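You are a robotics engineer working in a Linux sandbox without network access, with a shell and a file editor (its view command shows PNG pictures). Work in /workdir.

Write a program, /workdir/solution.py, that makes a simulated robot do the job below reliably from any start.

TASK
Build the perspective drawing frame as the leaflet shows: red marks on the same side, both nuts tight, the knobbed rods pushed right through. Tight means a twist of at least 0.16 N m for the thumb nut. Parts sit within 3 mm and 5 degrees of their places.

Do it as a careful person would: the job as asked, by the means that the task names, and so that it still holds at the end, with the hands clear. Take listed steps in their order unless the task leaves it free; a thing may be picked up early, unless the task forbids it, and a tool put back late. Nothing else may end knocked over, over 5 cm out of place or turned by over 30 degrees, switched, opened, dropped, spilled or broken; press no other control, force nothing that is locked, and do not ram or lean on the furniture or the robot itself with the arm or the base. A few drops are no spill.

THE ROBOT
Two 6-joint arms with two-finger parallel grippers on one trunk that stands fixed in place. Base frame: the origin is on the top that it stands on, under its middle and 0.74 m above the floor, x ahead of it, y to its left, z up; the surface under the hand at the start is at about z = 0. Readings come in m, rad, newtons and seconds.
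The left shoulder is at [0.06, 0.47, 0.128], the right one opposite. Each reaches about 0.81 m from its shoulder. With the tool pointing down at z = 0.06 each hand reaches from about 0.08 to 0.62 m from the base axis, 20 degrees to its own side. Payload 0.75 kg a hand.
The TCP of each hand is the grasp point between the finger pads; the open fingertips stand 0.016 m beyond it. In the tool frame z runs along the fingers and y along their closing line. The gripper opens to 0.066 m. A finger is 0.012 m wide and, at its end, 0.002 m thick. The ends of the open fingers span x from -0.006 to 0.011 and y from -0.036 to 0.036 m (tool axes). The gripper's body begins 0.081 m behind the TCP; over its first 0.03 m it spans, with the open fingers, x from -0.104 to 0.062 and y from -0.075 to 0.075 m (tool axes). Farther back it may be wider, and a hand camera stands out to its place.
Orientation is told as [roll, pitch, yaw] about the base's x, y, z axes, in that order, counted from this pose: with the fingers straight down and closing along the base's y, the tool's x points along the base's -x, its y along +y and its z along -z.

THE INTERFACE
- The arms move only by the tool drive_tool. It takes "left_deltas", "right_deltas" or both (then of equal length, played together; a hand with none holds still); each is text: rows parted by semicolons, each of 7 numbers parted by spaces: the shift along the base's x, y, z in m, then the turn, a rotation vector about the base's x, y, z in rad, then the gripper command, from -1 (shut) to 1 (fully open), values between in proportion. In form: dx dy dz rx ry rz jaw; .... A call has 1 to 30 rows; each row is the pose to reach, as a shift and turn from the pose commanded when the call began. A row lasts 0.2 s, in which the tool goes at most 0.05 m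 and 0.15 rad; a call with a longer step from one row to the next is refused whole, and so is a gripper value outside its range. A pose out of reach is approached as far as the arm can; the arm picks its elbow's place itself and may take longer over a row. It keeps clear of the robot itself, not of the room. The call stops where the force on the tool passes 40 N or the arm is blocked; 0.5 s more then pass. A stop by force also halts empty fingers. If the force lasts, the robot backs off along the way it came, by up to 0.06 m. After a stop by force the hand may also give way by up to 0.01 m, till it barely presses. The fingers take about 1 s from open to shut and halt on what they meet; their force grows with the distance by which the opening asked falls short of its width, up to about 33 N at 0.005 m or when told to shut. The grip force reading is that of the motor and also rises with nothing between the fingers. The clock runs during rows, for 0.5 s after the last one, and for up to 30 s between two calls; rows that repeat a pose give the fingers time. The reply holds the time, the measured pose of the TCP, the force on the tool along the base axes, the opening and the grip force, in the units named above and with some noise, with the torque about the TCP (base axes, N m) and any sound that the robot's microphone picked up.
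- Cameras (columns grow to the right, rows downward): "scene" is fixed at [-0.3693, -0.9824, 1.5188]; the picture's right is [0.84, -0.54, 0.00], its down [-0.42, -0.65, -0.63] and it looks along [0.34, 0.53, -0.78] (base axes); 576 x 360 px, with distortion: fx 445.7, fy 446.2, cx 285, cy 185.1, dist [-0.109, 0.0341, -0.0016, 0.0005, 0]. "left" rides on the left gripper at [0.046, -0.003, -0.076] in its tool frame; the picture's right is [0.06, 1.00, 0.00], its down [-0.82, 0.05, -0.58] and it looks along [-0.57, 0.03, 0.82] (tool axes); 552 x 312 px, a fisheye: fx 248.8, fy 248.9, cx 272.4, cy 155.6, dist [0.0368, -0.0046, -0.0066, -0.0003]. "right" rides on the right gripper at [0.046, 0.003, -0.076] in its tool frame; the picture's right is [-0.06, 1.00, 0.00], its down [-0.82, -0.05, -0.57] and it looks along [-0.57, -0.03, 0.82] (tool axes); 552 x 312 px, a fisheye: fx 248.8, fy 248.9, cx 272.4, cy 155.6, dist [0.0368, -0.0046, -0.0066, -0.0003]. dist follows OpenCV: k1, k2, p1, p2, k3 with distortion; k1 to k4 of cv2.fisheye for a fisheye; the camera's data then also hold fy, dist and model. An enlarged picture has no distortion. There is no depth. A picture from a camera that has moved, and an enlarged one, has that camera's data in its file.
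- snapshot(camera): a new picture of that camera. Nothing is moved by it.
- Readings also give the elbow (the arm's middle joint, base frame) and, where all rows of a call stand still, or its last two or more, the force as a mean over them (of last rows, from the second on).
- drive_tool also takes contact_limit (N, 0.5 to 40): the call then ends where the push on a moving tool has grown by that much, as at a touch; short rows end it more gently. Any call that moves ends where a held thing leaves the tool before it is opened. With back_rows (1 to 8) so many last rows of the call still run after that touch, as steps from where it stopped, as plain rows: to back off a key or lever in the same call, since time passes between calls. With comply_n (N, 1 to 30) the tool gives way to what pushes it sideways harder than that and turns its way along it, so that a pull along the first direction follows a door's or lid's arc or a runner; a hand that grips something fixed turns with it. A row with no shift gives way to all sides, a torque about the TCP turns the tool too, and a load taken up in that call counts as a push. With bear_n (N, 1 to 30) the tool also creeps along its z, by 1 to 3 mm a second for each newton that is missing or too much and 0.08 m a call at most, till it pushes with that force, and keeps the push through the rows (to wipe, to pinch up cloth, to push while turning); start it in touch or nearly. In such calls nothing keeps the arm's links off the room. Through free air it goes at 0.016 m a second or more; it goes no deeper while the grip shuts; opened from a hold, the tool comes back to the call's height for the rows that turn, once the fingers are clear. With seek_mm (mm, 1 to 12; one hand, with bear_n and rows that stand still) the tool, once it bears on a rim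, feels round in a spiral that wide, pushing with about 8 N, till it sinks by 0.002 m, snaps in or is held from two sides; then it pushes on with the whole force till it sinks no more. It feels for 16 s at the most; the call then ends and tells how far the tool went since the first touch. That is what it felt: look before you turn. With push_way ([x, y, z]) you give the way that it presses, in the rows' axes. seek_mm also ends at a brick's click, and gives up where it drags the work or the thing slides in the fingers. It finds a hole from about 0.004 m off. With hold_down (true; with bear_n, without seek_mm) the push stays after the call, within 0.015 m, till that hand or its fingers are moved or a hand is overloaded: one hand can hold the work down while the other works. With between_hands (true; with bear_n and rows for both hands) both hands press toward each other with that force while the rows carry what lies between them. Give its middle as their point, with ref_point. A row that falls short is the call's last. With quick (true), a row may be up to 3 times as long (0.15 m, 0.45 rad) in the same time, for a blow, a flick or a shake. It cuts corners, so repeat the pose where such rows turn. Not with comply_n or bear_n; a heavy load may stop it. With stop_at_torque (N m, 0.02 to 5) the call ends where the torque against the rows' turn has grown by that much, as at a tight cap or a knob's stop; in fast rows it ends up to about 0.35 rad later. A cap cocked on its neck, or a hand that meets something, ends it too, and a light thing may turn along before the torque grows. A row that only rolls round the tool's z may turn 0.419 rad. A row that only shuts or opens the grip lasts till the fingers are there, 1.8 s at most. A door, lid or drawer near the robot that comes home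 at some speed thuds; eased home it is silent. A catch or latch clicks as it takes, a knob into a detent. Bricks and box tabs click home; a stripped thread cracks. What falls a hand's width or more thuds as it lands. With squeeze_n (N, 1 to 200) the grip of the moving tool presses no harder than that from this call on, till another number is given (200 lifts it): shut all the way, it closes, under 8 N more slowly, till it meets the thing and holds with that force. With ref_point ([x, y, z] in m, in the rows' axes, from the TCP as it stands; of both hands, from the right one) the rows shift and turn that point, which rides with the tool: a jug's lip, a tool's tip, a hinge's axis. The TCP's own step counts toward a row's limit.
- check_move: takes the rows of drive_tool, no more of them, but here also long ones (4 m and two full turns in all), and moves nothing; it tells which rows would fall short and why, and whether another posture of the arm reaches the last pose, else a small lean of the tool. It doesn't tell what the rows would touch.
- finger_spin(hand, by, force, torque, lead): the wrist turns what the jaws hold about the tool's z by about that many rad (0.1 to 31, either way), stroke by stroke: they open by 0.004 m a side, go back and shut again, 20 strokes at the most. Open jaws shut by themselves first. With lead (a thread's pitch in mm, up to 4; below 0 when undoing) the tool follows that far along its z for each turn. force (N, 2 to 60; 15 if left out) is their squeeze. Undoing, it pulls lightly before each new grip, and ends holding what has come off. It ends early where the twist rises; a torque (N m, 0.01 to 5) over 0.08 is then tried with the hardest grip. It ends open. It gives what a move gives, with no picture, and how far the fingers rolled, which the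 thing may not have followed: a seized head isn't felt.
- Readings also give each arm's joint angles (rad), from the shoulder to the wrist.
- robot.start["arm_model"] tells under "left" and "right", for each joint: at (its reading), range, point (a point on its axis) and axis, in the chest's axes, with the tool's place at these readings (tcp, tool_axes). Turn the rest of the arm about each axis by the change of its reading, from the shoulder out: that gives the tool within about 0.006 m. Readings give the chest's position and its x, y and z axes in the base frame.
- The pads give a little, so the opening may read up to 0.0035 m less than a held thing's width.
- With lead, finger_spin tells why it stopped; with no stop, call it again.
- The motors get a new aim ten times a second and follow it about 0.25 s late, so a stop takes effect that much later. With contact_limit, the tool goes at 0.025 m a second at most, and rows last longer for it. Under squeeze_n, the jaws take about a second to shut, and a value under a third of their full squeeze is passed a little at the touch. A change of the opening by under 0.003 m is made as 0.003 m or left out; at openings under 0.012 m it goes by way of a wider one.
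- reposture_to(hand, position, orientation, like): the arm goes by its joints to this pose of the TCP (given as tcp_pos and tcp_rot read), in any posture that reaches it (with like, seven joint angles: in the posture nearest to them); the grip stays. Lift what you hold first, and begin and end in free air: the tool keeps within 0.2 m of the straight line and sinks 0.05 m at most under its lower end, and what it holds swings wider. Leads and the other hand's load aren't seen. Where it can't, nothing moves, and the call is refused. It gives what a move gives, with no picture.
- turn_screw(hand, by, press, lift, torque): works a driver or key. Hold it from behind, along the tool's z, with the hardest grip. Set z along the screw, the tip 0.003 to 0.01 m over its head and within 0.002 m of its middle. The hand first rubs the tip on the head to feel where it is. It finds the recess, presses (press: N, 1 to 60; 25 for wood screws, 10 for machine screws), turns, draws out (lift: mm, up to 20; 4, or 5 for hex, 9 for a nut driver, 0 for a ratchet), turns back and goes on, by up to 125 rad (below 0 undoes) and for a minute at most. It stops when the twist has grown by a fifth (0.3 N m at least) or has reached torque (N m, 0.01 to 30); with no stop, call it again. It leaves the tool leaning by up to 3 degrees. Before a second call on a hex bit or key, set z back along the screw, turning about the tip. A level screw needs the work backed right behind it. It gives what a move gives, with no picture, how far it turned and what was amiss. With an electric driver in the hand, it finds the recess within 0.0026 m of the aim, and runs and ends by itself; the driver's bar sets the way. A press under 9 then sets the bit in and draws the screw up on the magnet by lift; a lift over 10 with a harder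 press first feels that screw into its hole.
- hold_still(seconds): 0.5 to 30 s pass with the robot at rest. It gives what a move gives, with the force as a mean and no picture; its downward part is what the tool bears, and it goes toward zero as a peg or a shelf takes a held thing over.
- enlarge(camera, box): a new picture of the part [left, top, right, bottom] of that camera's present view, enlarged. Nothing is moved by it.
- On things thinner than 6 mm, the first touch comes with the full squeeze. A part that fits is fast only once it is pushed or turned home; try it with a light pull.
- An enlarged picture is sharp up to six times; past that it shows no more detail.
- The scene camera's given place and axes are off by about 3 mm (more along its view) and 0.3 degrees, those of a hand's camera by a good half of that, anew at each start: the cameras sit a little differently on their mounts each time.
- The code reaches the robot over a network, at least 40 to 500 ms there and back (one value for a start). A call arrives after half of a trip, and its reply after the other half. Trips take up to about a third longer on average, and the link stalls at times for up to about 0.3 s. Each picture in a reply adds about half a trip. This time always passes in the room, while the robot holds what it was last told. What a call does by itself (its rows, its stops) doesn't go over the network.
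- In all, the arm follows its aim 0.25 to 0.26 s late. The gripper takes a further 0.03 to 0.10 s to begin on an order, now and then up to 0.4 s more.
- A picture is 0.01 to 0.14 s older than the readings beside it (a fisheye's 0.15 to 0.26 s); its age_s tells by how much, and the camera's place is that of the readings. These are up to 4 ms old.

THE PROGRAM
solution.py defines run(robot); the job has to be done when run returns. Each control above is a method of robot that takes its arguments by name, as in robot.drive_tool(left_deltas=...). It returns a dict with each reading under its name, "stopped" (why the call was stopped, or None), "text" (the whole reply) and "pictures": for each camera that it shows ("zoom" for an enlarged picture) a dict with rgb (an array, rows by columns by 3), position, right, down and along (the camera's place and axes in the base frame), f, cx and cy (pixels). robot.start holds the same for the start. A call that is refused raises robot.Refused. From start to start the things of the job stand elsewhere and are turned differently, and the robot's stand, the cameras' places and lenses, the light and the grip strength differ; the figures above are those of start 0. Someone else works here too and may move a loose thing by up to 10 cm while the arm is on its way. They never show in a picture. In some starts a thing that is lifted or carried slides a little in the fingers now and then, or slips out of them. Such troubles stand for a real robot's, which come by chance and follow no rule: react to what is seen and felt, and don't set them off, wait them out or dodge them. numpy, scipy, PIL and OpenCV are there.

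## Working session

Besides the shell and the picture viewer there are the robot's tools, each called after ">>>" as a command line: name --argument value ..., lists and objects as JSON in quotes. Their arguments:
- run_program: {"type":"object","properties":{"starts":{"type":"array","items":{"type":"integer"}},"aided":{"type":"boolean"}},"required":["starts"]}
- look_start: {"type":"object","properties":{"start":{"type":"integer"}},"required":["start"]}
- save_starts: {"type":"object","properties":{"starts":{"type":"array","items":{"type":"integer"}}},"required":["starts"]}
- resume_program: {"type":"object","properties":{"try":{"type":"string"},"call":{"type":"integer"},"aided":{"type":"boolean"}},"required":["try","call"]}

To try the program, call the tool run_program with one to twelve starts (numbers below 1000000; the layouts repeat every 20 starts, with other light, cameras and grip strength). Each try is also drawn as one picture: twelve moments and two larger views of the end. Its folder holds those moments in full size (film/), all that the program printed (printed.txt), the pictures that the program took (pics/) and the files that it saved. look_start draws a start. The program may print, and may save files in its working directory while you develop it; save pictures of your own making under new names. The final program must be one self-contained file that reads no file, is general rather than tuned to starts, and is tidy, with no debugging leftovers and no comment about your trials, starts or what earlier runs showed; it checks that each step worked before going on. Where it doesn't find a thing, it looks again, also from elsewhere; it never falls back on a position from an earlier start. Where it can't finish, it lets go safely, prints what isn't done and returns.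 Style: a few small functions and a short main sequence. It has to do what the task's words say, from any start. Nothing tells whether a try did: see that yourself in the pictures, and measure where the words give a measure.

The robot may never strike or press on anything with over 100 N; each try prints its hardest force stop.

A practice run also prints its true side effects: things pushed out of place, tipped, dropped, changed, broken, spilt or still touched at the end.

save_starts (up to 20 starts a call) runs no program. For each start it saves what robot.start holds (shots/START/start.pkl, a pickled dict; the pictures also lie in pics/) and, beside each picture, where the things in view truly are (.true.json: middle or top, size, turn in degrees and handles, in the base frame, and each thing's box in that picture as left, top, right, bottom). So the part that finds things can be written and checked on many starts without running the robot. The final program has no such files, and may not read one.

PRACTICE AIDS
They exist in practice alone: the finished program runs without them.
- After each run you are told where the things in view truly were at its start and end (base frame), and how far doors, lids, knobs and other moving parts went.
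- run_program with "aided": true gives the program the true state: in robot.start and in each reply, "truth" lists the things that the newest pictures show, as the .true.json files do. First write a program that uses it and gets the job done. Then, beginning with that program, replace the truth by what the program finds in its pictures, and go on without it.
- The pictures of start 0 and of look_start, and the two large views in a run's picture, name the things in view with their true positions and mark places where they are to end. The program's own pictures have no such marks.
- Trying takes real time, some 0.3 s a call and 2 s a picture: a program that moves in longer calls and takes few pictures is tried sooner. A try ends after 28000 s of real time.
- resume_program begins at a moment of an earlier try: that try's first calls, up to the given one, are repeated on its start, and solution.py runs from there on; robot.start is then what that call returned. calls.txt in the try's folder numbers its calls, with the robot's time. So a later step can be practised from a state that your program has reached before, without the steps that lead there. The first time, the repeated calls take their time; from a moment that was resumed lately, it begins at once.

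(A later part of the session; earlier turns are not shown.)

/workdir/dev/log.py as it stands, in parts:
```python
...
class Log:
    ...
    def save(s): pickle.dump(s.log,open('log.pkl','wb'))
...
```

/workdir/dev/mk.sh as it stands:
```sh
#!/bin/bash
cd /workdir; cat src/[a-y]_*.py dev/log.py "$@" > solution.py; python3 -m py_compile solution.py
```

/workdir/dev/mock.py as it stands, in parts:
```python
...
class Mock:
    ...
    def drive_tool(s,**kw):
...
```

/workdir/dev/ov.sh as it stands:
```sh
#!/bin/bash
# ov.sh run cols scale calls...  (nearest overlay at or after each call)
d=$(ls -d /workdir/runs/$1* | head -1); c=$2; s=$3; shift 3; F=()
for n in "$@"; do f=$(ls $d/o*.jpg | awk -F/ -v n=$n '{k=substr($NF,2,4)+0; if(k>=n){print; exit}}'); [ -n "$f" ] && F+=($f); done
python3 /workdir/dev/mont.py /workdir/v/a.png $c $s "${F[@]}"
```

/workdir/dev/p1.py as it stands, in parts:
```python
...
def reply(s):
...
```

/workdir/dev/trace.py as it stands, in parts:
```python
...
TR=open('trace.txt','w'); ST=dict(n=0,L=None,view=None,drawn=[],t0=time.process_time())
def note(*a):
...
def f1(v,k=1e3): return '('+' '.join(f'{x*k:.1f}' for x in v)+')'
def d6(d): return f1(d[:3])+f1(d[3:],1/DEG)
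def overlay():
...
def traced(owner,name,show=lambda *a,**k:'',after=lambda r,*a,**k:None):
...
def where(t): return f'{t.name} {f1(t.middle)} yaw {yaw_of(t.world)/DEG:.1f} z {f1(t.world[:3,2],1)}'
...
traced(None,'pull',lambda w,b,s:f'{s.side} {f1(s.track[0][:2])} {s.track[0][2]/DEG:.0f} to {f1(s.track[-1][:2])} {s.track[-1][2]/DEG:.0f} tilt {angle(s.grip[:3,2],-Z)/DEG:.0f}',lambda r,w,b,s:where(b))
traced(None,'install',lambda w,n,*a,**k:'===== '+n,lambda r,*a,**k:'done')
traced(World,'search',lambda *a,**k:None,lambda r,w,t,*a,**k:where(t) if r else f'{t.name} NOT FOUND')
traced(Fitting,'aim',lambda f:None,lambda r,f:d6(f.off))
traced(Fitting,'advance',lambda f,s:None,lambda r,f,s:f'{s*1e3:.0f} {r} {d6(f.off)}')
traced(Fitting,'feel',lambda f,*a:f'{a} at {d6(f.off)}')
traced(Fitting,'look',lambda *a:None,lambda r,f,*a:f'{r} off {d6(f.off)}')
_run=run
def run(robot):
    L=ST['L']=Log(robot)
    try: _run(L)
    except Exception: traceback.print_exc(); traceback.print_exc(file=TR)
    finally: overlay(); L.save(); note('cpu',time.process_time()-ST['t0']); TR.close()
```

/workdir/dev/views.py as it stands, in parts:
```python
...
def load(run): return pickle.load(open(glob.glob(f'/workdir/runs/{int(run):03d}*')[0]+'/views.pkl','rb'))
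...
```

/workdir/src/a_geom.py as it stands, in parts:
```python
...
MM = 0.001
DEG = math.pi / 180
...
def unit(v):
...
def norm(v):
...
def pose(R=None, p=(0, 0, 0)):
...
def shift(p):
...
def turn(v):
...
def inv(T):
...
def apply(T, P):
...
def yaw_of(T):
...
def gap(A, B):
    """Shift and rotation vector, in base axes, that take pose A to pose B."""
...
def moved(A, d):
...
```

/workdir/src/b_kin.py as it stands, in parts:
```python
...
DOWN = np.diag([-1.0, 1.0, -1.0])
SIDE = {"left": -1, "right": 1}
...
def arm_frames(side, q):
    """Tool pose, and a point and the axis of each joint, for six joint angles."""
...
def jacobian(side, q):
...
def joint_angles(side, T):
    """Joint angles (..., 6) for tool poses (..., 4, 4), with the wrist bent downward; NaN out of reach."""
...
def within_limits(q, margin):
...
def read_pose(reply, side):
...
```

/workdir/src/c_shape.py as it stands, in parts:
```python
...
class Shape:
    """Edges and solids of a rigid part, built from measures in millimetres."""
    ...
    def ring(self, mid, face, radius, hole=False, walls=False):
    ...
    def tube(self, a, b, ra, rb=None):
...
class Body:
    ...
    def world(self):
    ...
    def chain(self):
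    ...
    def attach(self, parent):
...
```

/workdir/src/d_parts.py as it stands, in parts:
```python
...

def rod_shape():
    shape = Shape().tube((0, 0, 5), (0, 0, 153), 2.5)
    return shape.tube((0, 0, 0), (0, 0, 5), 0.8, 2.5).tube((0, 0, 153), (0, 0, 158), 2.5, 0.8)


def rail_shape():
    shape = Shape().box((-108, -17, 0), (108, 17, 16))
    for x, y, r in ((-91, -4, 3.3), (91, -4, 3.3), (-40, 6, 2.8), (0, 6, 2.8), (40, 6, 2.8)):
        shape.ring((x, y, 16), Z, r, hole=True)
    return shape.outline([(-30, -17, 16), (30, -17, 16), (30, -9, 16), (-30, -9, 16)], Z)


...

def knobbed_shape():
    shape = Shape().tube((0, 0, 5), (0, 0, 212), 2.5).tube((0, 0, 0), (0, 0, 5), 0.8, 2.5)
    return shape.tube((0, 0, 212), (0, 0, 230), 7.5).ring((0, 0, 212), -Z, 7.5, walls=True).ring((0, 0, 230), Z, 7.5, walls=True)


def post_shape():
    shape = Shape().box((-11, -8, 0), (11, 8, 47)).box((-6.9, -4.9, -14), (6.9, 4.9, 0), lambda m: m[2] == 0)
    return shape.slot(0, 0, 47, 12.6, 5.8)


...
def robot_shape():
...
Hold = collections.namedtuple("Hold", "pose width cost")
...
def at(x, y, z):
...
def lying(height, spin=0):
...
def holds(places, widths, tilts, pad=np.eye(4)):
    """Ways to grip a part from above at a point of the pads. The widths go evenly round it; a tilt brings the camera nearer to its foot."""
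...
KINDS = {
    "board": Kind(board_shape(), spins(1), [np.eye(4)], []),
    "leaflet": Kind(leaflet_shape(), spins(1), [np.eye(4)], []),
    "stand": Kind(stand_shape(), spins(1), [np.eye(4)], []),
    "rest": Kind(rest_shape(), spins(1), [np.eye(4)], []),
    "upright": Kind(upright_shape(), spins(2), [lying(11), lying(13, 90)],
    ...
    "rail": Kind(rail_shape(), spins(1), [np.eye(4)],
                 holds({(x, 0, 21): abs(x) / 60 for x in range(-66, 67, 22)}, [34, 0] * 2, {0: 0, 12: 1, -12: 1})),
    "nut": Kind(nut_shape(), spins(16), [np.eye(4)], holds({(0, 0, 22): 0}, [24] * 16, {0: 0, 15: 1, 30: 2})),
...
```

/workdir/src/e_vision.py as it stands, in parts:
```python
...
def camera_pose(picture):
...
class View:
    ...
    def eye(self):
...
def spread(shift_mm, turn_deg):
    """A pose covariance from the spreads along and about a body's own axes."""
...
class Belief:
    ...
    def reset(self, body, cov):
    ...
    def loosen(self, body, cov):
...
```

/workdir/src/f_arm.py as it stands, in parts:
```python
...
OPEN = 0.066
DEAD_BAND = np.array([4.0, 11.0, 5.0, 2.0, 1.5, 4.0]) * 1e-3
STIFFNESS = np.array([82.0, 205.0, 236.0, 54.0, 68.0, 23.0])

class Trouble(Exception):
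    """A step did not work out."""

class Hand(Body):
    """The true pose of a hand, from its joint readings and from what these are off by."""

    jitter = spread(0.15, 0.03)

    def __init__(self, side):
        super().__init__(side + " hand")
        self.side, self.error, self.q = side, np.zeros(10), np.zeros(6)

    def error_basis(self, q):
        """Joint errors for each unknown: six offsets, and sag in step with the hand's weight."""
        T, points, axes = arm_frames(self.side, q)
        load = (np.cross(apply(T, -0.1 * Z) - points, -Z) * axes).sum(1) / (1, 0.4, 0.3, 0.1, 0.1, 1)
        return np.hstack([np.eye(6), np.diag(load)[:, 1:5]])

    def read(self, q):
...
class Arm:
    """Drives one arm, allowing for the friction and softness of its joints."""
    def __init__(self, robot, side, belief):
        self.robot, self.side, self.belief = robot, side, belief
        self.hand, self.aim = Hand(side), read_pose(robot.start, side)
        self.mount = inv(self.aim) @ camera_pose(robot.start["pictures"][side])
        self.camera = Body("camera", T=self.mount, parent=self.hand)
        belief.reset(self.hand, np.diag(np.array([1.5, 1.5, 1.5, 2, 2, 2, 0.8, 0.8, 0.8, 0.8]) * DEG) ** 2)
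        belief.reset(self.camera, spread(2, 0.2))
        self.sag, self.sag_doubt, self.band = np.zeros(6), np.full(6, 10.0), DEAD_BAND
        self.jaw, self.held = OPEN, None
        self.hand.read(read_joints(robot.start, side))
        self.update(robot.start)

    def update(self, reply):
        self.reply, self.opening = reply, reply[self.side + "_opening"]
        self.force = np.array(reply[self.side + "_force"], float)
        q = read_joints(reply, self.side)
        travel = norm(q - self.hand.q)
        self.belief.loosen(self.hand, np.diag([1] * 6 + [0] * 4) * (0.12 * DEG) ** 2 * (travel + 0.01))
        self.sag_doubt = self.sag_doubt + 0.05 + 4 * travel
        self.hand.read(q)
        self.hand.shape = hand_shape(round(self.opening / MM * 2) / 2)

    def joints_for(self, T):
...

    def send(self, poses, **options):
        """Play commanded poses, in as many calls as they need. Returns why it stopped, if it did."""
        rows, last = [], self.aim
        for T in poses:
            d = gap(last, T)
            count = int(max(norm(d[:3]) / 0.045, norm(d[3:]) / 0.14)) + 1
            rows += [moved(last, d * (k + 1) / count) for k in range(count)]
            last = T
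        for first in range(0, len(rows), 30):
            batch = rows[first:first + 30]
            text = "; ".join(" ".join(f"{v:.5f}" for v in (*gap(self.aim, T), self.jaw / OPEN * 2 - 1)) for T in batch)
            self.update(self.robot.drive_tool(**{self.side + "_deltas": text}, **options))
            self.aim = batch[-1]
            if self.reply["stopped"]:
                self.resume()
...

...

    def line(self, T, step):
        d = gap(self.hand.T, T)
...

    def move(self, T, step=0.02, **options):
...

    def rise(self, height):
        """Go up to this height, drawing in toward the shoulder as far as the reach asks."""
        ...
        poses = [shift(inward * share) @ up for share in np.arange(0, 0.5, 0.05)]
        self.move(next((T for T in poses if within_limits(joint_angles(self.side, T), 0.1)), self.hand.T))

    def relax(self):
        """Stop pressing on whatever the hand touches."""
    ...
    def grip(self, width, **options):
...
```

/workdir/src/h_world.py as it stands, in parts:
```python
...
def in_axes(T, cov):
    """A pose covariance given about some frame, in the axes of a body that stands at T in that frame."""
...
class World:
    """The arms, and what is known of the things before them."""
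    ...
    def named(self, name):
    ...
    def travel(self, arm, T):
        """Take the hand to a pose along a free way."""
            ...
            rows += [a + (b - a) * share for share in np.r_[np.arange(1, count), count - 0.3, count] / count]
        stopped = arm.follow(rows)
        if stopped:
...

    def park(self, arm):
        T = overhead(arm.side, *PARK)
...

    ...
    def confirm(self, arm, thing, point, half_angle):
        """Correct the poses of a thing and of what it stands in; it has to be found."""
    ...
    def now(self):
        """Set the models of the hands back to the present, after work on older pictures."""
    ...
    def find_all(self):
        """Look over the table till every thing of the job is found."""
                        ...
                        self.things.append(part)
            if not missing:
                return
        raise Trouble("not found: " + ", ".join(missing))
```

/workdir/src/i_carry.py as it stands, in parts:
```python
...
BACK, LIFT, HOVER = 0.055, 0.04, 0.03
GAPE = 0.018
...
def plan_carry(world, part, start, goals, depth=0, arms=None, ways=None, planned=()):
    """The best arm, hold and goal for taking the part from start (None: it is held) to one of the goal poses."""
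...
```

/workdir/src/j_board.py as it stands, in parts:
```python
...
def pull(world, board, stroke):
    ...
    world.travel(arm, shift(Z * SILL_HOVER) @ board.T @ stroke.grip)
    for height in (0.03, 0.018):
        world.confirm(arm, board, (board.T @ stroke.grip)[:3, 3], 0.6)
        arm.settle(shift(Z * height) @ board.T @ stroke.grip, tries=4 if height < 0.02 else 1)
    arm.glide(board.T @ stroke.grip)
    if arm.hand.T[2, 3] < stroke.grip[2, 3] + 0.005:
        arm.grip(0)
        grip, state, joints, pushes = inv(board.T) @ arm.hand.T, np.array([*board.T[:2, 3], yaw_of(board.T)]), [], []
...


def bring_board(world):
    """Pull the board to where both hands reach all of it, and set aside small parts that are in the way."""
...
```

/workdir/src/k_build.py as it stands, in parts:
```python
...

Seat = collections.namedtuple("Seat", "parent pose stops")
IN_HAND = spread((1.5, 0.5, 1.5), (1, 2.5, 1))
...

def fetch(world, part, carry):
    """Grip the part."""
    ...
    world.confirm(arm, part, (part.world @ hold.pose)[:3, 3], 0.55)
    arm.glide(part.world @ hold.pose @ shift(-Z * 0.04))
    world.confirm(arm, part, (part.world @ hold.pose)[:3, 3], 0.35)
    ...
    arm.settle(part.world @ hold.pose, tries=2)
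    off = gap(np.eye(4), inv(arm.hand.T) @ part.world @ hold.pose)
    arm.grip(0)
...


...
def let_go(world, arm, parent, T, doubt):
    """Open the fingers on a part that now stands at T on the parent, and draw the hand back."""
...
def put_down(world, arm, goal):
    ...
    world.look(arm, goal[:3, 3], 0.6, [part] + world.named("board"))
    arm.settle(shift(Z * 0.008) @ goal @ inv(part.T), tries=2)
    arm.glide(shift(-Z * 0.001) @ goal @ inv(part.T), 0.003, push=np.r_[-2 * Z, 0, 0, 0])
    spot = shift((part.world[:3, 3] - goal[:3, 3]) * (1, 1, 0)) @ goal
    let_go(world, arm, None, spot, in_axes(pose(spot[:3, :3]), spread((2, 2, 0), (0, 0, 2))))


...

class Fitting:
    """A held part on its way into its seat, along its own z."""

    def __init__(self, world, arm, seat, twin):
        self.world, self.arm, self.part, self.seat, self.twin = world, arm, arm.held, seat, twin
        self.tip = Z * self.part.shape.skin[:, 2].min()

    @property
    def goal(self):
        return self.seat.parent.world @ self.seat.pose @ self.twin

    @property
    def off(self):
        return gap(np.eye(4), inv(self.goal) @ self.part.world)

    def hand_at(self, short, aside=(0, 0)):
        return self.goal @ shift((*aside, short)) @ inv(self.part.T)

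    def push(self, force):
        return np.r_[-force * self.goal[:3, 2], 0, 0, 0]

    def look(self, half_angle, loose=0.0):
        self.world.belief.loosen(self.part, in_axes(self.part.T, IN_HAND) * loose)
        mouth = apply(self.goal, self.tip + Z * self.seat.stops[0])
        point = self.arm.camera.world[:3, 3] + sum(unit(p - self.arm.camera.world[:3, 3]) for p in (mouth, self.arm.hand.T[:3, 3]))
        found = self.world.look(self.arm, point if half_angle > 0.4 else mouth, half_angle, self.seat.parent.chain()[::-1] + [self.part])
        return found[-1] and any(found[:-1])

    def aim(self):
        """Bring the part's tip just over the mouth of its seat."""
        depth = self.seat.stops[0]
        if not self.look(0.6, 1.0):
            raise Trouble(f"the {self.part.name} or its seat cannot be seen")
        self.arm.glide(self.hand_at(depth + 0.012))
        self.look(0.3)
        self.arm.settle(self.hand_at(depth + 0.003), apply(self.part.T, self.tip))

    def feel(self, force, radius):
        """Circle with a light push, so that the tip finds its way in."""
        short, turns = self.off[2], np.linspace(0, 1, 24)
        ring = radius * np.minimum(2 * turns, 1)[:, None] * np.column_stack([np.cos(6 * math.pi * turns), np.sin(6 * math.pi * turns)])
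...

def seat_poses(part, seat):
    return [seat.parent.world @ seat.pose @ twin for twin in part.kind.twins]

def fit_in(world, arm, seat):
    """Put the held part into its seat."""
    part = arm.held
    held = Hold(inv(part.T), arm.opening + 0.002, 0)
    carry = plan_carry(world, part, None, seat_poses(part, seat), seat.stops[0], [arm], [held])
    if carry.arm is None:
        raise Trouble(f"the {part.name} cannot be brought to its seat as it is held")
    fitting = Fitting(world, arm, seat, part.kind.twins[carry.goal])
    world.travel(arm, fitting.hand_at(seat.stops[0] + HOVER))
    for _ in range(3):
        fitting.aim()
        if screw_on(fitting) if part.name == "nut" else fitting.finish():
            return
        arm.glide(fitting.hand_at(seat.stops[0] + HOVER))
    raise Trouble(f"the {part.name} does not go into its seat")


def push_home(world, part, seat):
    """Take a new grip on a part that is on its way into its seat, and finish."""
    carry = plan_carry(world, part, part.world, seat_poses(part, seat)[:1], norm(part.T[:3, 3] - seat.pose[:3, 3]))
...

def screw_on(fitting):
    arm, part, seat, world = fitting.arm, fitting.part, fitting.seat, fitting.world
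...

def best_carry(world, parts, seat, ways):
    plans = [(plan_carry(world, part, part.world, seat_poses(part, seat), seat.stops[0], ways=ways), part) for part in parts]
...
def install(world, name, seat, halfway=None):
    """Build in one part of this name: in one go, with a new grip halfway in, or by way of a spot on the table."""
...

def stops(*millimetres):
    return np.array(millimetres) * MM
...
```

```bash
cd /workdir && cp -r src old/src_ctx5 && cat > /tmp/e.py <<'EOF'
import re
def sub(f,a,b,n=1):
    s=open(f).read(); assert s.count(a)>=1,(f,a); open(f,'w').write(s.replace(a,b,n))
def between(f,a,b,new):
    s=open(f).read(); i=s.index(a); j=s.index(b,i) if b else len(s); open(f,'w').write(s[:i]+new+s[j:])
EOF
cp /tmp/e.py dev/e.py; cat > /tmp/p.py <<'EOF'
exec(open('/workdir/dev/e.py').read())
f='src/f_arm.py'
sub(f,'''DEAD_BAND = np.array([4.0, 11.0, 5.0, 2.0, 1.5, 4.0]) * 1e-3
''','''RUN_UP = 0.012
DROOP = np.array([0, 42, 30, 100, 100, 0]) * 1e-3
''')
sub(f,'''class Hand(Body):''','''def levers(side, q):
    """The lever that the hand's weight has about each joint."""
    T, points, axes = arm_frames(side, q)
    return (np.cross(apply(T, -0.1 * Z) - points, -Z) * axes).sum(1)


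def dead_band(side, q):
    """How far friction makes each joint trail its command."""
    return np.array([5, max(30 * abs(levers(side, q)[1]) - 2.5, 4), 7, 1.5, 1.5, 4]) * 1e-3


class Hand(Body):''')
between(f,'        T, points, axes = arm_frames(self.side, q)\n        load','        return np.hstack([np.eye(6)','''        load = levers(self.side, q) / (1, 0.4, 0.3, 0.1, 0.1, 1)
''')
between(f,'        self.hand, self.aim = Hand(side)','        self.camera = Body','''        self.hand, self.sag = Hand(side), np.zeros(6)
        self.mount = inv(read_pose(robot.start, side)) @ camera_pose(robot.start["pictures"][side])
''')
sub(f,'''        self.sag, self.sag_doubt, self.band = np.zeros(6), np.full(6, 10.0), DEAD_BAND
''','')
sub(f,'''        self.update(robot.start)
''','''        self.update(robot.start)
        self.resume()
        self.aim[:3, :3] = DOWN if self.aim[:3, :3].ravel() @ DOWN.ravel() > 2.99 else self.aim[:3, :3]
''')
sub(f,'''        self.sag_doubt = self.sag_doubt + 0.05 + 4 * travel
''','')
between(f,'    def send(self','    def line(self','''    def play(self, rows, **options):
        text = "; ".join(" ".join(f"{v:.5f}" for v in (*row, self.jaw / OPEN * 2 - 1)) for row in rows)
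        self.update(self.robot.drive_tool(**{self.side + "_deltas": text}, **options))
        self.aim = moved(self.aim, rows[-1])
        if self.reply["stopped"]:
            self.resume()
        return self.reply["stopped"]

    def send(self, poses, **options):
        """Play commanded poses, in as many calls as they need. Returns why it stopped, if it did."""
        rows, last = [], self.aim
        for T in poses:
            d = gap(last, T)
            count = int(max(norm(d[:3]) / 0.045, norm(d[3:]) / 0.14)) + 1
            rows += [moved(last, d * (k + 1) / count) for k in range(count)]
            last = T
        for first in range(0, len(rows), 30):
            if self.play([gap(self.aim, T) for T in rows[first:first + 30]], **options):
                break
        return self.reply["stopped"]

    def roll(self, by, step=0.4):
        """Turn the hand about its own z."""
        angles = np.r_[np.linspace(0, by, int(abs(by) / step) + 2)[1:], by]
        return self.play([np.r_[0, 0, 0, self.aim[:3, 2] * a] for a in angles])

    def droop(self, q):
        return DROOP * levers(self.side, q) + self.sag

    def resume(self):
        """Take up the commanded pose anew, after the robot has chosen it by itself."""
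        self.aim = arm_frames(self.side, self.hand.q - self.droop(self.hand.q))[0]

    def follow(self, joints, push=None):
        """Go through true joint angles, leading each joint by its dead band and by its share of a push.
        Without a push, the hand is taken to be free, and what it misses its goal by is allowed for from then on."""
        last, run, poses = self.hand.q.copy(), np.zeros(6), []
        band = dead_band(self.side, last)
        rest = 0.5 * np.clip(joint_angles(self.side, self.aim) + self.droop(last) - last, -band, band)
        for q, wrench in zip(map(self.hand.reading_for, joints), np.broadcast_to(0.0 if push is None else push, (len(joints), 6))):
            step = (q - last) * (np.abs(q - last) > 1e-3)
            run, last = np.where(step * run < 0, step, run + step), last + step
            lead = np.where(run, np.sign(run) * dead_band(self.side, q), rest) + jacobian(self.side, q).T @ wrench / STIFFNESS
            poses.append(arm_frames(self.side, q + lead - self.droop(q))[0])
        stopped = self.send(poses + poses[-1:])
        if push is None and not stopped:
            self.sag = self.sag + 0.8 * (np.abs(run) > 0.7 * RUN_UP) * np.clip(self.hand.q - q, -0.02, 0.02)
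        return stopped

''')
between(f,'    def line(self','    def rise(self','''    def line(self, start, end, step):
        """Joint angles along a straight way that ends gently."""
        d = gap(start, end)
        count = int(max(norm(d[:3]) / step, norm(d[3:]) / (4 * step))) + 1
        return [self.joints_for(moved(start, d * k / count)) for k in (*range(1, count), count - 0.3, count)]

    def go(self, joints, push=None):
        """A move that has to go through."""
        stopped = self.follow(joints, push)
        if stopped:
            raise Trouble(f"the {self.side} arm was stopped: {stopped}")

    def glide(self, T, step=0.008, push=None):
        self.go(self.line(self.hand.T, T, step), push)

    def run_up(self, T, back):
        """Joint angles that lead to a pose from a shift farther back, such that no joint has to start from rest at the end."""
        goal = self.joints_for(T)
        run = goal - self.joints_for(shift(back) @ T)
        run = np.where(run > -1e-3, np.maximum(run, RUN_UP), np.minimum(run, -RUN_UP))
        return self.line(self.hand.T, shift(back) @ T, 0.01) + [goal - run * share for share in (1, 1, 0.7, 0.4, 0.15, 0)]

    def settle(self, T, back, tip=(0, 0, 0), within=0.7 * MM, tries=3):
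        """Come to a pose from farther back, and again till the tip (in the hand's axes) is close to its line."""
        for _ in range(tries):
            self.go(self.run_up(T, back))
            if norm(np.cross(apply(T, tip) - apply(self.hand.T, tip), unit(back))) < within:
                break

    def thrust(self, T, back, end, step, push=np.zeros(6)):
        """Come to a pose from farther back, and go on to the end pose without a halt."""
        self.go(self.run_up(T, back) + self.line(T, end, step), push)

''')
sub(f,'''        self.move(next((T for T in poses if within_limits(joint_angles(self.side, T), 0.1)), self.hand.T))''','''        self.glide(next((T for T in poses if within_limits(joint_angles(self.side, T), 0.1)), self.hand.T), 0.02)''')
f='src/h_world.py'
between(f,'        stopped = arm.follow(rows)','    def park','''        arm.go(rows)

''')
sub(f,'''            if not missing:
                return
''','''            if set(missing) <= {"leaflet"}:
                return
''')
f='src/j_board.py'
between(f,'    for height in (0.03, 0.018):','    if arm.hand.T[2, 3] <','''    world.confirm(arm, board, (board.T @ stroke.grip)[:3, 3], 0.6)
    arm.settle(shift(Z * 0.025) @ board.T @ stroke.grip, Z * 0.01, within=1.5 * MM)
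    world.confirm(arm, board, (board.T @ stroke.grip)[:3, 3], 0.6)
    arm.thrust(shift(Z * 0.02) @ board.T @ stroke.grip, Z * 0.01, board.T @ stroke.grip, 0.006)
''')
f='src/d_parts.py'
between(f,'def rod_shape','def rail_shape','''def rod_shape():
    shape = Shape().tube((0, 0, 5), (0, 0, 153), 2.5).ring((0, 0, 0), -Z, 1.1, walls=True).ring((0, 0, 158), Z, 1.1, walls=True)
    return shape.tube((0, 0, 0), (0, 0, 5), 1.1, 2.5).tube((0, 0, 153), (0, 0, 158), 2.5, 1.1)


''')
sub(f,'''.tube((0, 0, 0), (0, 0, 5), 0.8, 2.5)
    return shape.tube((0, 0, 212)''','''.tube((0, 0, 0), (0, 0, 5), 1.1, 2.5).ring((0, 0, 0), -Z, 1.1, walls=True)
    return shape.tube((0, 0, 212)''')
sub(f,'''holds({(x, 0, 21): abs(x) / 60 for x in range(-66, 67, 22)}, [34, 0] * 2, {0: 0, 12: 1, -12: 1})''','''holds({(x, 0, 21): abs(x) / 20 for x in range(-60, 61, 20)}, [34, 0] * 2, {0: 0, 12: 0.5, -12: 0.5, 24: 1.5, -24: 1.5})''')
EOF
python3 /tmp/p.py; dev/ov.sh 014_start11 3 0.7 114 116 118 139 141 143
```

```text
(no output)
```

View /workdir/v/a.png

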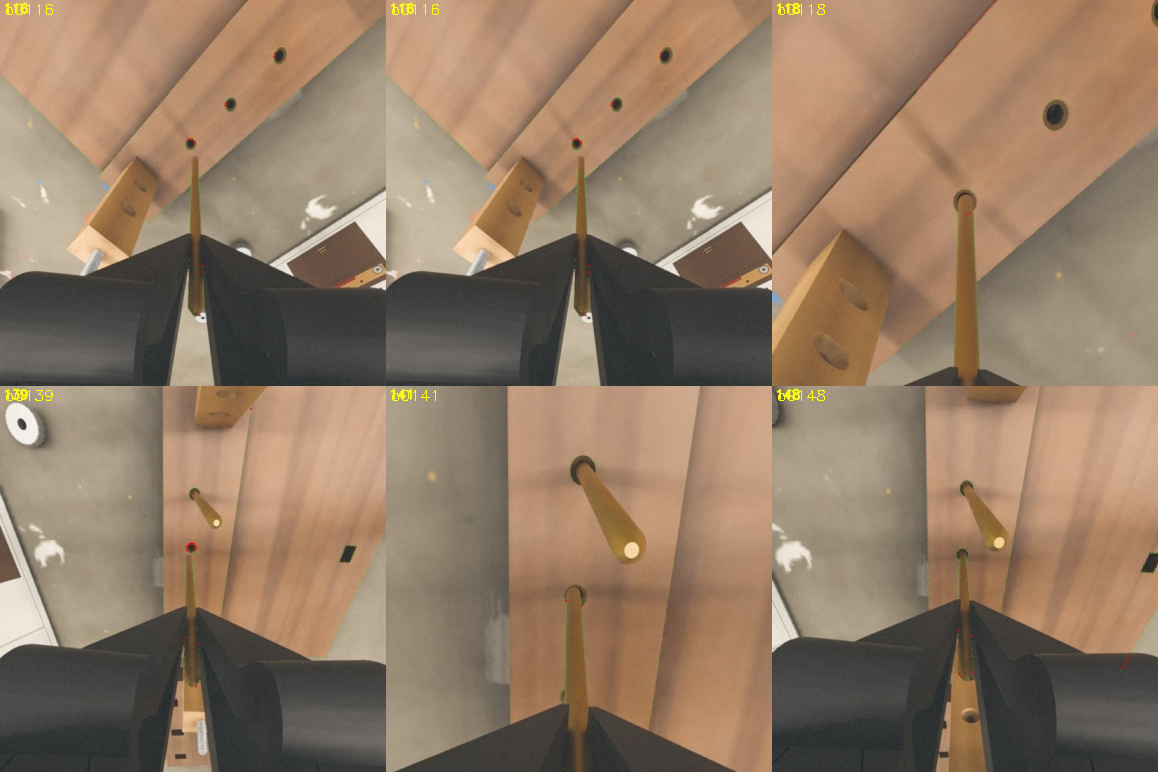

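```bash
cd /workdir && cat > /tmp/p.py <<'EOF'
exec(open('/workdir/dev/e.py').read())
f='src/d_parts.py'
between(f,'def rod_shape','def rail_shape','''def pointed_shape(length):
    shape = Shape().tube((0, 0, 5), (0, 0, length), 2.5).tube((0, 0, 0), (0, 0, 5), 1.1, 2.5)
    return shape.ring((0, 0, 0), -Z, 1.1, walls=True).ring((0, 0, 5), -Z, 2.5, walls=True)


def rod_shape():
    return pointed_shape(153).tube((0, 0, 153), (0, 0, 158), 2.5, 1.1).ring((0, 0, 158), Z, 1.1, walls=True)


''')
between(f,'def knobbed_shape','def post_shape','''def knobbed_shape():
    shape = pointed_shape(212).tube((0, 0, 212), (0, 0, 230), 7.5)
    return shape.ring((0, 0, 212), -Z, 7.5, walls=True).ring((0, 0, 230), Z, 7.5, walls=True)


''')
f='src/k_build.py'
between(f,'Seat = coll','def fetch','''Seat = collections.namedtuple("Seat", "parent pose mouths stride")
IN_HAND = spread((1.5, 0.5, 1.5), (1, 2.5, 1))
SEATED = {"upright": spread((0.4, 0.4, 0.2), (0.4, 0.4, 1.5)), "rod": spread(0.3, (2.5, 2.5, 0)), "nut": spread((0.3, 0.3, 3), (0.5, 0.5, 0)),
          "knobbed rod": spread((0.3, 0.3, 2), (0.2, 0.2, 0))}
PECKS = np.array([(0, 0)] * 3 + sorted(itertools.product((0, -1, 1), repeat=2), key=norm)[1:] + [(-2, 0), (2, 0), (0, -2), (0, 2)])


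''')
between(f,'    arm.glide(part.world @ hold.pose @ shift(-Z * 0.04))','    off = gap(np.eye(4), inv(arm.hand.T)','''    back = -(part.world @ hold.pose)[:3, 2] * 0.01
    arm.settle(shift(back * 3.5) @ part.world @ hold.pose, back, within=1.5 * MM)
    world.confirm(arm, part, (part.world @ hold.pose)[:3, 3], 0.35)
    arm.go(arm.run_up(shift(back * 3) @ part.world @ hold.pose, back) + arm.line(shift(back * 3) @ part.world @ hold.pose, part.world @ hold.pose, 0.006))
''')
between(f,'    arm.settle(shift(Z * 0.008)','    spot = shift','''    end = goal @ inv(part.T)
    arm.settle(shift(Z * 0.008) @ end, Z * 0.01, within=1.5 * MM)
    arm.glide(shift(-Z * 0.001) @ end, 0.003, push=np.r_[-2 * Z, 0, 0, 0])
''')
between(f,'class Fitting','def seat_poses','''class Fitting:
    """A held part on its way into its seat, along its own z."""

    def __init__(self, world, arm, seat, twin):
        self.world, self.arm, self.part, self.seat, self.twin = world, arm, arm.held, seat, twin
        self.tip = Z * self.part.shape.skin[:, 2].min()

    @property
    def goal(self):
        return self.seat.parent.world @ self.seat.pose @ self.twin

    @property
    def axis(self):
        return self.goal[:3, 2]

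    @property
    def off(self):
        """Where the part's tip is, from where it is to end."""
        return apply(inv(self.goal) @ self.part.world, self.tip) - self.tip

    def hand_at(self, short, aside=(0, 0)):
        return self.goal @ shift((*aside, short)) @ inv(self.part.T)

    def push(self, force):
        return np.r_[-force * self.axis, 0, 0, 0]

    def look(self, half_angle, loose=0.0):
        """Correct the poses of the part and its seat; tells whether both were seen."""
        self.world.belief.loosen(self.part, in_axes(self.part.T, IN_HAND) * loose)
        eye, mouth = self.arm.camera.world[:3, 3], apply(self.goal, self.tip + Z * self.seat.mouths[0])
        point = eye + unit(mouth - eye) + unit(self.arm.hand.T[:3, 3] - eye) * (half_angle > 0.4)
        marks = self.seat.parent.chain()[::-1] + [thing for thing in self.world.named("upright") if thing.built]
        found = self.world.look(self.arm, point, half_angle, [*dict.fromkeys(marks), self.part])
        return found[-1] and any(found[:-1])

    def line_up(self, mouth):
        """Bring the part just before a mouth of its seat."""
        self.arm.settle(self.hand_at(mouth + 0.004), self.axis * 0.009, apply(self.part.T, self.tip * (mouth == self.seat.mouths[0])))

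    def enter(self, mouth):
        """Peck at a mouth and round it, till the part goes in."""
        for count, aside in enumerate(PECKS * self.seat.stride):
            if count % 3 == 0:
                self.line_up(mouth)
                self.look(0.6, 0.3)
            if count < 3 or count % 3 == 0:
                self.line_up(mouth)
                self.look(0.3)
            self.arm.thrust(self.hand_at(mouth + 0.003, aside), self.axis * 0.009, self.hand_at(mouth - 0.007, aside), 0.002)
            if self.off[2] < mouth - 0.003:
                return True
        return False

    def wiggle(self, force, radius):
        """Circle under a push, so that the part frees itself where it has caught."""
        short, turns = self.off[2], np.linspace(0, 1, 24)
        ring = radius * np.minimum(4 * turns, 1)[:, None] * np.column_stack([np.cos(4.5 * math.pi * turns), np.sin(4.5 * math.pi * turns)])
        self.arm.go([self.arm.joints_for(self.hand_at(short, aside)) for aside in [*ring, ring[-1] / 2, (0, 0)]], self.push(force))

    def press_home(self):
        for force, radius in ((3, 0), (6, 0.003), (6, 0.006), (9, 0.006), (9, 0.003), (12, 0)):
            self.arm.glide(self.hand_at(0), 0.005, push=self.push(force))
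            if self.off[2] < 0.0015:
                break
            if radius:
                self.wiggle(force - 1, radius)
        self.arm.relax()
        self.look(0.6, 1.0)
        return abs(self.off[2]) < 0.0025

    def finish(self):
        """Slide the part the rest of the way and let go; tells whether it got home."""
        if not (all(self.enter(mouth) for mouth in self.seat.mouths if mouth < self.off[2]) and self.press_home()):
            return False
        let_go(self.world, self.arm, self.seat.parent, self.seat.pose, SEATED.get(self.part.name, spread(0.4, 1)))
        return True


''')
between(f,'def fit_in','def push_home','''def fit_in(world, arm, seat):
    """Put the held part into its seat."""
    part = arm.held
    held = Hold(inv(part.T), arm.opening + 0.002, 0)
    carry = plan_carry(world, part, None, seat_poses(part, seat), seat.mouths[0], [arm], [held])
    if carry.arm is None:
        raise Trouble(f"the {part.name} cannot be brought to its seat as it is held")
    fitting = Fitting(world, arm, seat, part.kind.twins[carry.goal])
    if part.name == "nut":
        fitting.twin = turn(Z * (SIDE[arm.side] * arm.joints_for(fitting.hand_at(0))[5] + WRIST_ROLL)) @ fitting.twin
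    world.travel(arm, fitting.hand_at(seat.mouths[0] + HOVER))
    if not fitting.look(0.6, 1.0):
        raise Trouble(f"the {part.name} or its seat cannot be seen")
    if not (screw_on(fitting) if part.name == "nut" else fitting.finish()):
        arm.glide(fitting.hand_at(seat.mouths[0] + HOVER))
        raise Trouble(f"the {part.name} does not go into its seat")


''')
between(f,'def screw_on','def best_carry','''WRIST_ROLL = 2.8


def twist_felt(arm):
    return float(np.array(arm.reply[arm.side + "_torque"]) @ arm.hand.T[:3, 2])


def screw_on(fitting):
    arm, nut, seat, world = fitting.arm, fitting.part, fitting.seat, fitting.world
    mouth = seat.mouths[0]
    for half_angle in (0.6, 0.3):
        fitting.line_up(mouth)
        fitting.look(half_angle)
    arm.thrust(fitting.hand_at(mouth + 0.003), fitting.axis * 0.009, fitting.hand_at(mouth - 0.005), 0.002)
    squeeze = 10
    arm.grip(0, squeeze_n=squeeze)
    for stroke in range(12):
        note('stroke', stroke, f1(fitting.off), 'op', arm.opening, arm.reply[arm.side + '_grasp_force'], 'tw', twist_felt(arm))
        arm.roll(WRIST_ROLL - SIDE[arm.side] * arm.hand.q[5])
        felt = twist_felt(arm)
        lag = SIDE[arm.side] * (joint_angles(arm.side, arm.aim) - arm.hand.q)[5]
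        note('   after', f1(fitting.off), 'op', arm.opening, 'tw', felt, 'lag', lag, arm.reply['stopped'], arm.reply.get('sound'), f1(arm.force, 1))
        if arm.reply['stopped']:
            break
        hold, height = inv(nut.T), fitting.off[2]
        arm.relax()
        arm.grip(0.024 + GAPE)
        nut.T, nut.parent, arm.held = seat.pose @ shift(Z * height), seat.parent, None
        world.belief.reset(nut, spread((0.3, 0.3, 1), (0.5, 0.5, 0)))
        if stroke == 11 or squeeze > 25:
            break
        if felt > 0.17:
            squeeze += 6
        arm.roll(-2 * WRIST_ROLL)
        world.look(arm, nut.middle, 0.4, nut.chain()[::-1])
        note('   nut at', f1(nut.T[:3, 3] - seat.pose[:3, 3]))
        hold = Hold(turn(Z * (yaw_of(inv(nut.world) @ arm.hand.T) - math.pi)) @ nut.kind.holds[0].pose, 0, 0)
        arm.settle(nut.world @ hold.pose, fitting.axis * 0.009, tries=2, within=MM)
        arm.grip(0, squeeze_n=squeeze)
        nut.attach(arm.hand)
        arm.held = nut
        arm.glide(shift(-Z * 0.0012) @ arm.hand.T, push=fitting.push(1))
    arm.grip(0.024 + GAPE, squeeze_n=200)
    arm.glide(arm.hand.T @ shift(-Z * BACK))
    world.look(arm, nut.middle, 0.3, nut.chain()[::-1])
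    return True


''')
s=open(f).read().replace('seat.stops[0]','seat.mouths[0]'); open(f,'w').write(s)
between(f,'def stops',None,'''def steps(world):
    """The leaflet's steps: the name of a part, its seat, and a seat halfway in for a part that may need a new grip there."""
    board, post = world.named("board")[0], world.named("post")[0]
    for x in (91, -91):
        yield "upright", Seat(board, at(x, 65, 37), [24 * MM], 0.6 * MM)
    for x in (40, 0, -40):
        yield "rod", Seat(board, at(x, 75, 13), [24 * MM], 1.5 * MM)
    yield "rail", Seat(board, at(0, 69, 157), [24 * MM], 1.5 * MM)
    for upright in sorted(world.named("upright"), key=lambda upright: -upright.T[0, 3]):
        yield "nut", Seat(upright, at(0, 0, 136), [8.5 * MM], 0.8 * MM)
    for z in (77, 117):
        yield ("knobbed rod", Seat(board, at(-110, 65, 0) @ lying(z), [212 * MM, 30 * MM], 1.6 * MM),
               Seat(board, at(-8, 65, 0) @ lying(z), [110 * MM], 1.6 * MM))
    yield "post", Seat(board, at(0, -75, 25), [14 * MM], 0.6 * MM)
    yield "peep sight", Seat(post, at(0, 0, 31), [16 * MM], 0.6 * MM)


def build(world):
    for step in itertools.islice(steps(world), sum(thing.built for thing in world.things), None):
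        install(world, *step)
''')
open('src/m_main.py','w').write('''

def run(robot):
    world = World(robot)
    try:
        world.find_all()
        bring_board(world)
        build(world)
    except Trouble as trouble:
        print("Not done:", trouble)
''')
f='dev/trace.py'
between(f,"traced(Fitting,'aim'","traced(Fitting,'look'",'''traced(Fitting,'line_up',lambda f,*a:None,lambda r,f,*a:f1(f.off))
traced(Fitting,'enter',lambda f,*a:None,lambda r,f,m:f'{m*1e3:.0f} {r} {f1(f.off)}')
traced(Fitting,'wiggle',lambda f,*a:f'{a} at {f1(f.off)}')
traced(Fitting,'press_home',lambda f,*a:None,lambda r,f:f'{r} {f1(f.off)}')
_thrust=Arm.thrust
def thrust_(self,T,back,end,*a):
    _thrust(self,T,back,end,*a)
    if self.held:
        p=self.held; tip=Z*p.shape.skin[:,2].min(); note('peck',p.name,f1(apply(inv(end@p.T)@p.world,tip)-tip))
Arm.thrust=thrust_
''')
sub(f,"f'{r} off {d6(f.off)}'","f'{r} off {f1(f.off)}{f1(gap(np.eye(4),inv(f.goal)@f.part.world)[3:],1/DEG)}'")
sub(f,"traced(None,'install',lambda w,n,*a,**k:'===== '+n,","traced(None,'install',lambda w,n,*a,**k:dump(w) or '===== '+n,")
between(f,'_run=run',None,'''import io, base64, zlib, sys
class _P(pickle.Pickler):
    def persistent_id(s,o):
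        if o is ST['L']: return ('robot',)
        if isinstance(o,type) and o.__name__ in globals() and globals()[o.__name__] is o: return ('class',o.__name__)
        if isinstance(o,Kind): return ('kind',next(n for n,k in KINDS.items() if k is o))
        if isinstance(o,Shape): return ('shape',next((n for n,k in KINDS.items() if k.shape is o),None))
        if isinstance(o,dict) and 'pictures' in o: return ('reply',)
class _U(pickle.Unpickler):
    def persistent_load(s,p):
        return {'robot':lambda:ST['L'],'class':lambda:globals()[p[1]],'kind':lambda:KINDS[p[1]],'shape':lambda:KINDS[p[1]].shape if p[1] else robot_shape(),'reply':lambda:ST['L'].start}[p[0]]()
def dump(w):
    if ST['L'].log[-1][0]!='drive_tool': w.arms[0].grip(w.arms[0].jaw)
    b=io.BytesIO(); _P(b).dump((w,LENS_DATA,ST['L'].base+len(ST['L'].log)-1)); open(f"state{ST['L'].base+len(ST['L'].log)-1:04d}.b64",'wb').write(base64.b64encode(zlib.compress(b.getvalue())))
STATE=None
def main(L): _run(L)
def resumed(w): build(w)
_run=run
def run(robot):
    global LENS_DATA
    L=ST['L']=Log(robot); L.base=0
    try:
        if STATE:
            w,LENS_DATA,L.base=_U(io.BytesIO(zlib.decompress(base64.b64decode(STATE)))).load()
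            L.start={**robot.start,'pictures':{k:{**v,'rgb':np.zeros((312,552,3))} for k,v in LENS_DATA.items()}}; w.now()
            try: resumed(w)
            except Trouble as t: print('Not done:',t)
        else:
            LENS_DATA={s:{k:v for k,v in robot.start['pictures'][s].items() if k!='rgb'} for s in SIDE}; main(L)
    except Exception: traceback.print_exc(); traceback.print_exc(file=TR)
    finally: overlay(); L.save(); note('cpu',time.process_time()-ST['t0']); TR.close()
''')
EOF
python3 /tmp/p.py && dev/mk.sh dev/trace.py && cat dev/mock.py dev/p1.py | head -120
```

```text
"""Kinematic stand-in for the robot: checks reach and code only."""
from base import *
import pickle,json,copy
class Mock:
    class Refused(Exception): pass
    def __init__(s,start):
        s.start=pickle.load(open(f'/workdir/shots/{start}/start.pkl','rb'))
        s.start['truth']=json.load(open(f'/workdir/shots/{start}/pics/000_scene.true.json'))['things']
        s.T={k:read_pose(s.start,k) for k in SIDE}; s.q={k:read_joints(s.start,k) for k in SIDE}; s.jaw={k:OPEN for k in SIDE}; s.time=0; s.calls=0; s.shots=0
        s.mount={k:inv(s.T[k])@camera_pose(s.start['pictures'][k]) for k in SIDE}
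    def reply(s):
        r=dict(stopped=None,text='',pictures={},time=s.time); s.calls+=1
        for k in SIDE:
            r[k+'_tcp_pos']=s.T[k][:3,3]; r[k+'_tcp_rot']=Rotation.from_matrix(s.T[k][:3,:3]@DOWN).as_euler('xyz'); r[k+'_joint angles']=np.insert(s.q[k],2,0)
            r[k+'_opening']=s.jaw[k]; r[k+'_force']=[0,0,0]; r[k+'_torque']=[0,0,0]; r[k+'_grasp_force']=0
        return r
    def drive_tool(s,**kw):
        for k in SIDE:
            if k+'_deltas' in kw:
                rows=np.array([[float(x) for x in r.split()] for r in kw[k+'_deltas'].split(';')]); T0=s.T[k]
                for r in rows:
                    T=moved(T0,r[:6]); q=joint_angles(k,T)
                    if np.isnan(q).any() or (q<JOINT_LOW).any() or (q>JOINT_HIGH).any() or np.abs(q-s.q[k]).max()>0.5: print('MOCK bad row',k,T[:3,3]*1e3,q,s.q[k])
                    if not np.isnan(q).any(): s.q[k]=q
                    s.T[k]=T
                s.jaw[k]=(rows[-1,6]+1)/2*OPEN
        s.time+=0.2*len(rows)+0.7
        return s.reply()
    def enlarge(s,camera,box):
        s.shots+=1
        C=s.T[camera]@s.mount[camera] if camera in SIDE else camera_pose(s.start['pictures']['scene'])
        return dict(pictures=dict(zoom=dict(rgb=np.zeros((64,64,3),np.uint8),f=50,cx=32,cy=32,position=C[:3,3],right=C[:3,0],down=C[:3,1],along=C[:3,2])))
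    def __getattr__(s,n): return lambda **kw:s.reply()
if __name__=='__main__':
    import os; os.chdir('/tmp'); G={}; exec(compile(open('/workdir/solution.py').read(),'/workdir/solution.py','exec'),G); m=Mock(int(sys.argv[1])); G['run'](m); print(m.time,m.calls,m.shots)
from tw import *
import traceback
S.DEAD_BAND[:]=1e-9; S.STIFFNESS[:]=1e9
S.World.look=lambda self,arm,p,h,b:[True]*len(b)
S.note=S.d6=lambda *a:None
f0=S.fetch; out=[]
def tilt(h): return round(math.copysign(angle(h.pose[:3,2],-Z),-h.pose[2,0])/DEG)
def fetch(W,part,c):
    W.robot.width=c.hold.width-0.002; out.append(f'{part.name[:3]}:{c.arm.side[0]}{tilt(c.hold)}/{c.cost:.1f}'); f0(W,part,c)
S.fetch=fetch
p0=S.put_down
def put_down(W,arm,goal): out.append(f'>({goal[0,3]*1e3:.0f},{goal[1,3]*1e3:.0f},{goal[2,3]*1e3:.0f})'); p0(W,arm,goal)
S.put_down=put_down
r0=Mock.reply
def reply(s):
    r=r0(s)
    for k in SIDE:
        if r[k+'_opening']<1e-4: r[k+'_opening']=getattr(s,'width') if 'width' in s.__dict__ else 0
    return r
Mock.reply=reply
for s in map(int,sys.argv[1:]):
    W=true_world(s); out.clear(); t0=time.time()
    try:
        S.bring_board(W); b=W.named('board')[0].T; out.append(f'B({b[0,3]*1e3:.0f},{b[1,3]*1e3:.0f},{yaw_of(b)/DEG:.0f}) {time.time()-t0:.0f}s'); S.build(W)
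    except S.Trouble as e: out.append('TROUBLE '+str(e))
    except Exception: traceback.print_exc()
    print(s,' '.join(out),f'| {time.time()-t0:.0f}s sim {W.robot.time:.0f}',flush=True)
```

```bash
cd /workdir && python3 - <<'EOF'
import json
T=[[t['centre'][:2] for t in json.load(open(f'/workdir/shots/{s}/pics/000_scene.true.json'))['things'] if 'board' in t['name']][0] for s in range(20)]
open('dev/log.py','a').write(f'''BOARDS={T}
def layout(robot):
    b=[t['centre'][:2] for t in robot.start['truth'] if 'board' in t['name']][0]
    return int(np.argmin(np.linalg.norm(np.array(BOARDS)-b,axis=1)))
''')
print(T)
EOF
sed -i 's/^S.DEAD_BAND.*/S.DROOP[:]=0; S.dead_band=lambda s,q:np.zeros(6); S.STIFFNESS[:]=1e9/; s/^S.note=S.d6=/S.note=S.f1=S.d6=/' dev/p1.py
cat > dev/v1.py <<'EOF'
def main(L):
    k=layout(L); w=World(L)
    try:
        w.find_all(); bring_board(w)
        if k in (1,2):
            for step in list(steps(w))[-2:]: install(w,*step)
        else: build(w)
    except Trouble as t: print('Not done:',t)
EOF
cd dev && OMP_NUM_THREADS=1 timeout 500 python3 p1.py 11 2>&1 | tail -20; cd .. && dev/mk.sh dev/trace.py dev/v1.py
```

```text
[[0.271, -0.028], [0.309, 0.025], [0.334, -0.016], [0.384, 0.043], [0.226, 0.078], [0.342, 0.003], [0.361, -0.023], [0.247, 0.069], [0.371, -0.044], [0.308, 0.022], [0.252, 0.072], [0.238, 0.032], [0.331, -0.044], [0.27, 0.011], [0.189, 0.087], [0.205, 0.03], [0.171, 0.011], [0.357, -0.127], [0.287, 0.029], [0.384, -0.003]]
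Traceback (most recent call last):
  File "/workdir/dev/p1.py", line 22, in <module>
    W=true_world(s); out.clear(); t0=time.time()
  File "/workdir/dev/tw.py", line 13, in true_world
    for a in W.arms: a.move(overhead(a.side,*PARK))
                     ^^^^^^
AttributeError: 'Arm' object has no attribute 'move'
```

```bash
cd /workdir && sed -i 's/a.move(overhead(a.side,\*PARK))/a.glide(overhead(a.side,*PARK),0.02)/' dev/tw.py; cd dev && OMP_NUM_THREADS=1 timeout 500 python3 p1.py 11 2>&1 | tail -20
```

```text
11 B(215,36,-95) 1s upr:l16/0.5 upr:l0/0.0 rod:l8/0.1 rod:l0/0.0 rod:l0/0.0 rai:r-12/2.4 nut:r0/2.1 nut:r0/2.1 >(170,-25,25) nut:l0/2.1 kno:r-45/2.3 kno:r-45/2.2 pos:l0/0.0 pee:l16/0.5 | 26s sim 978
```

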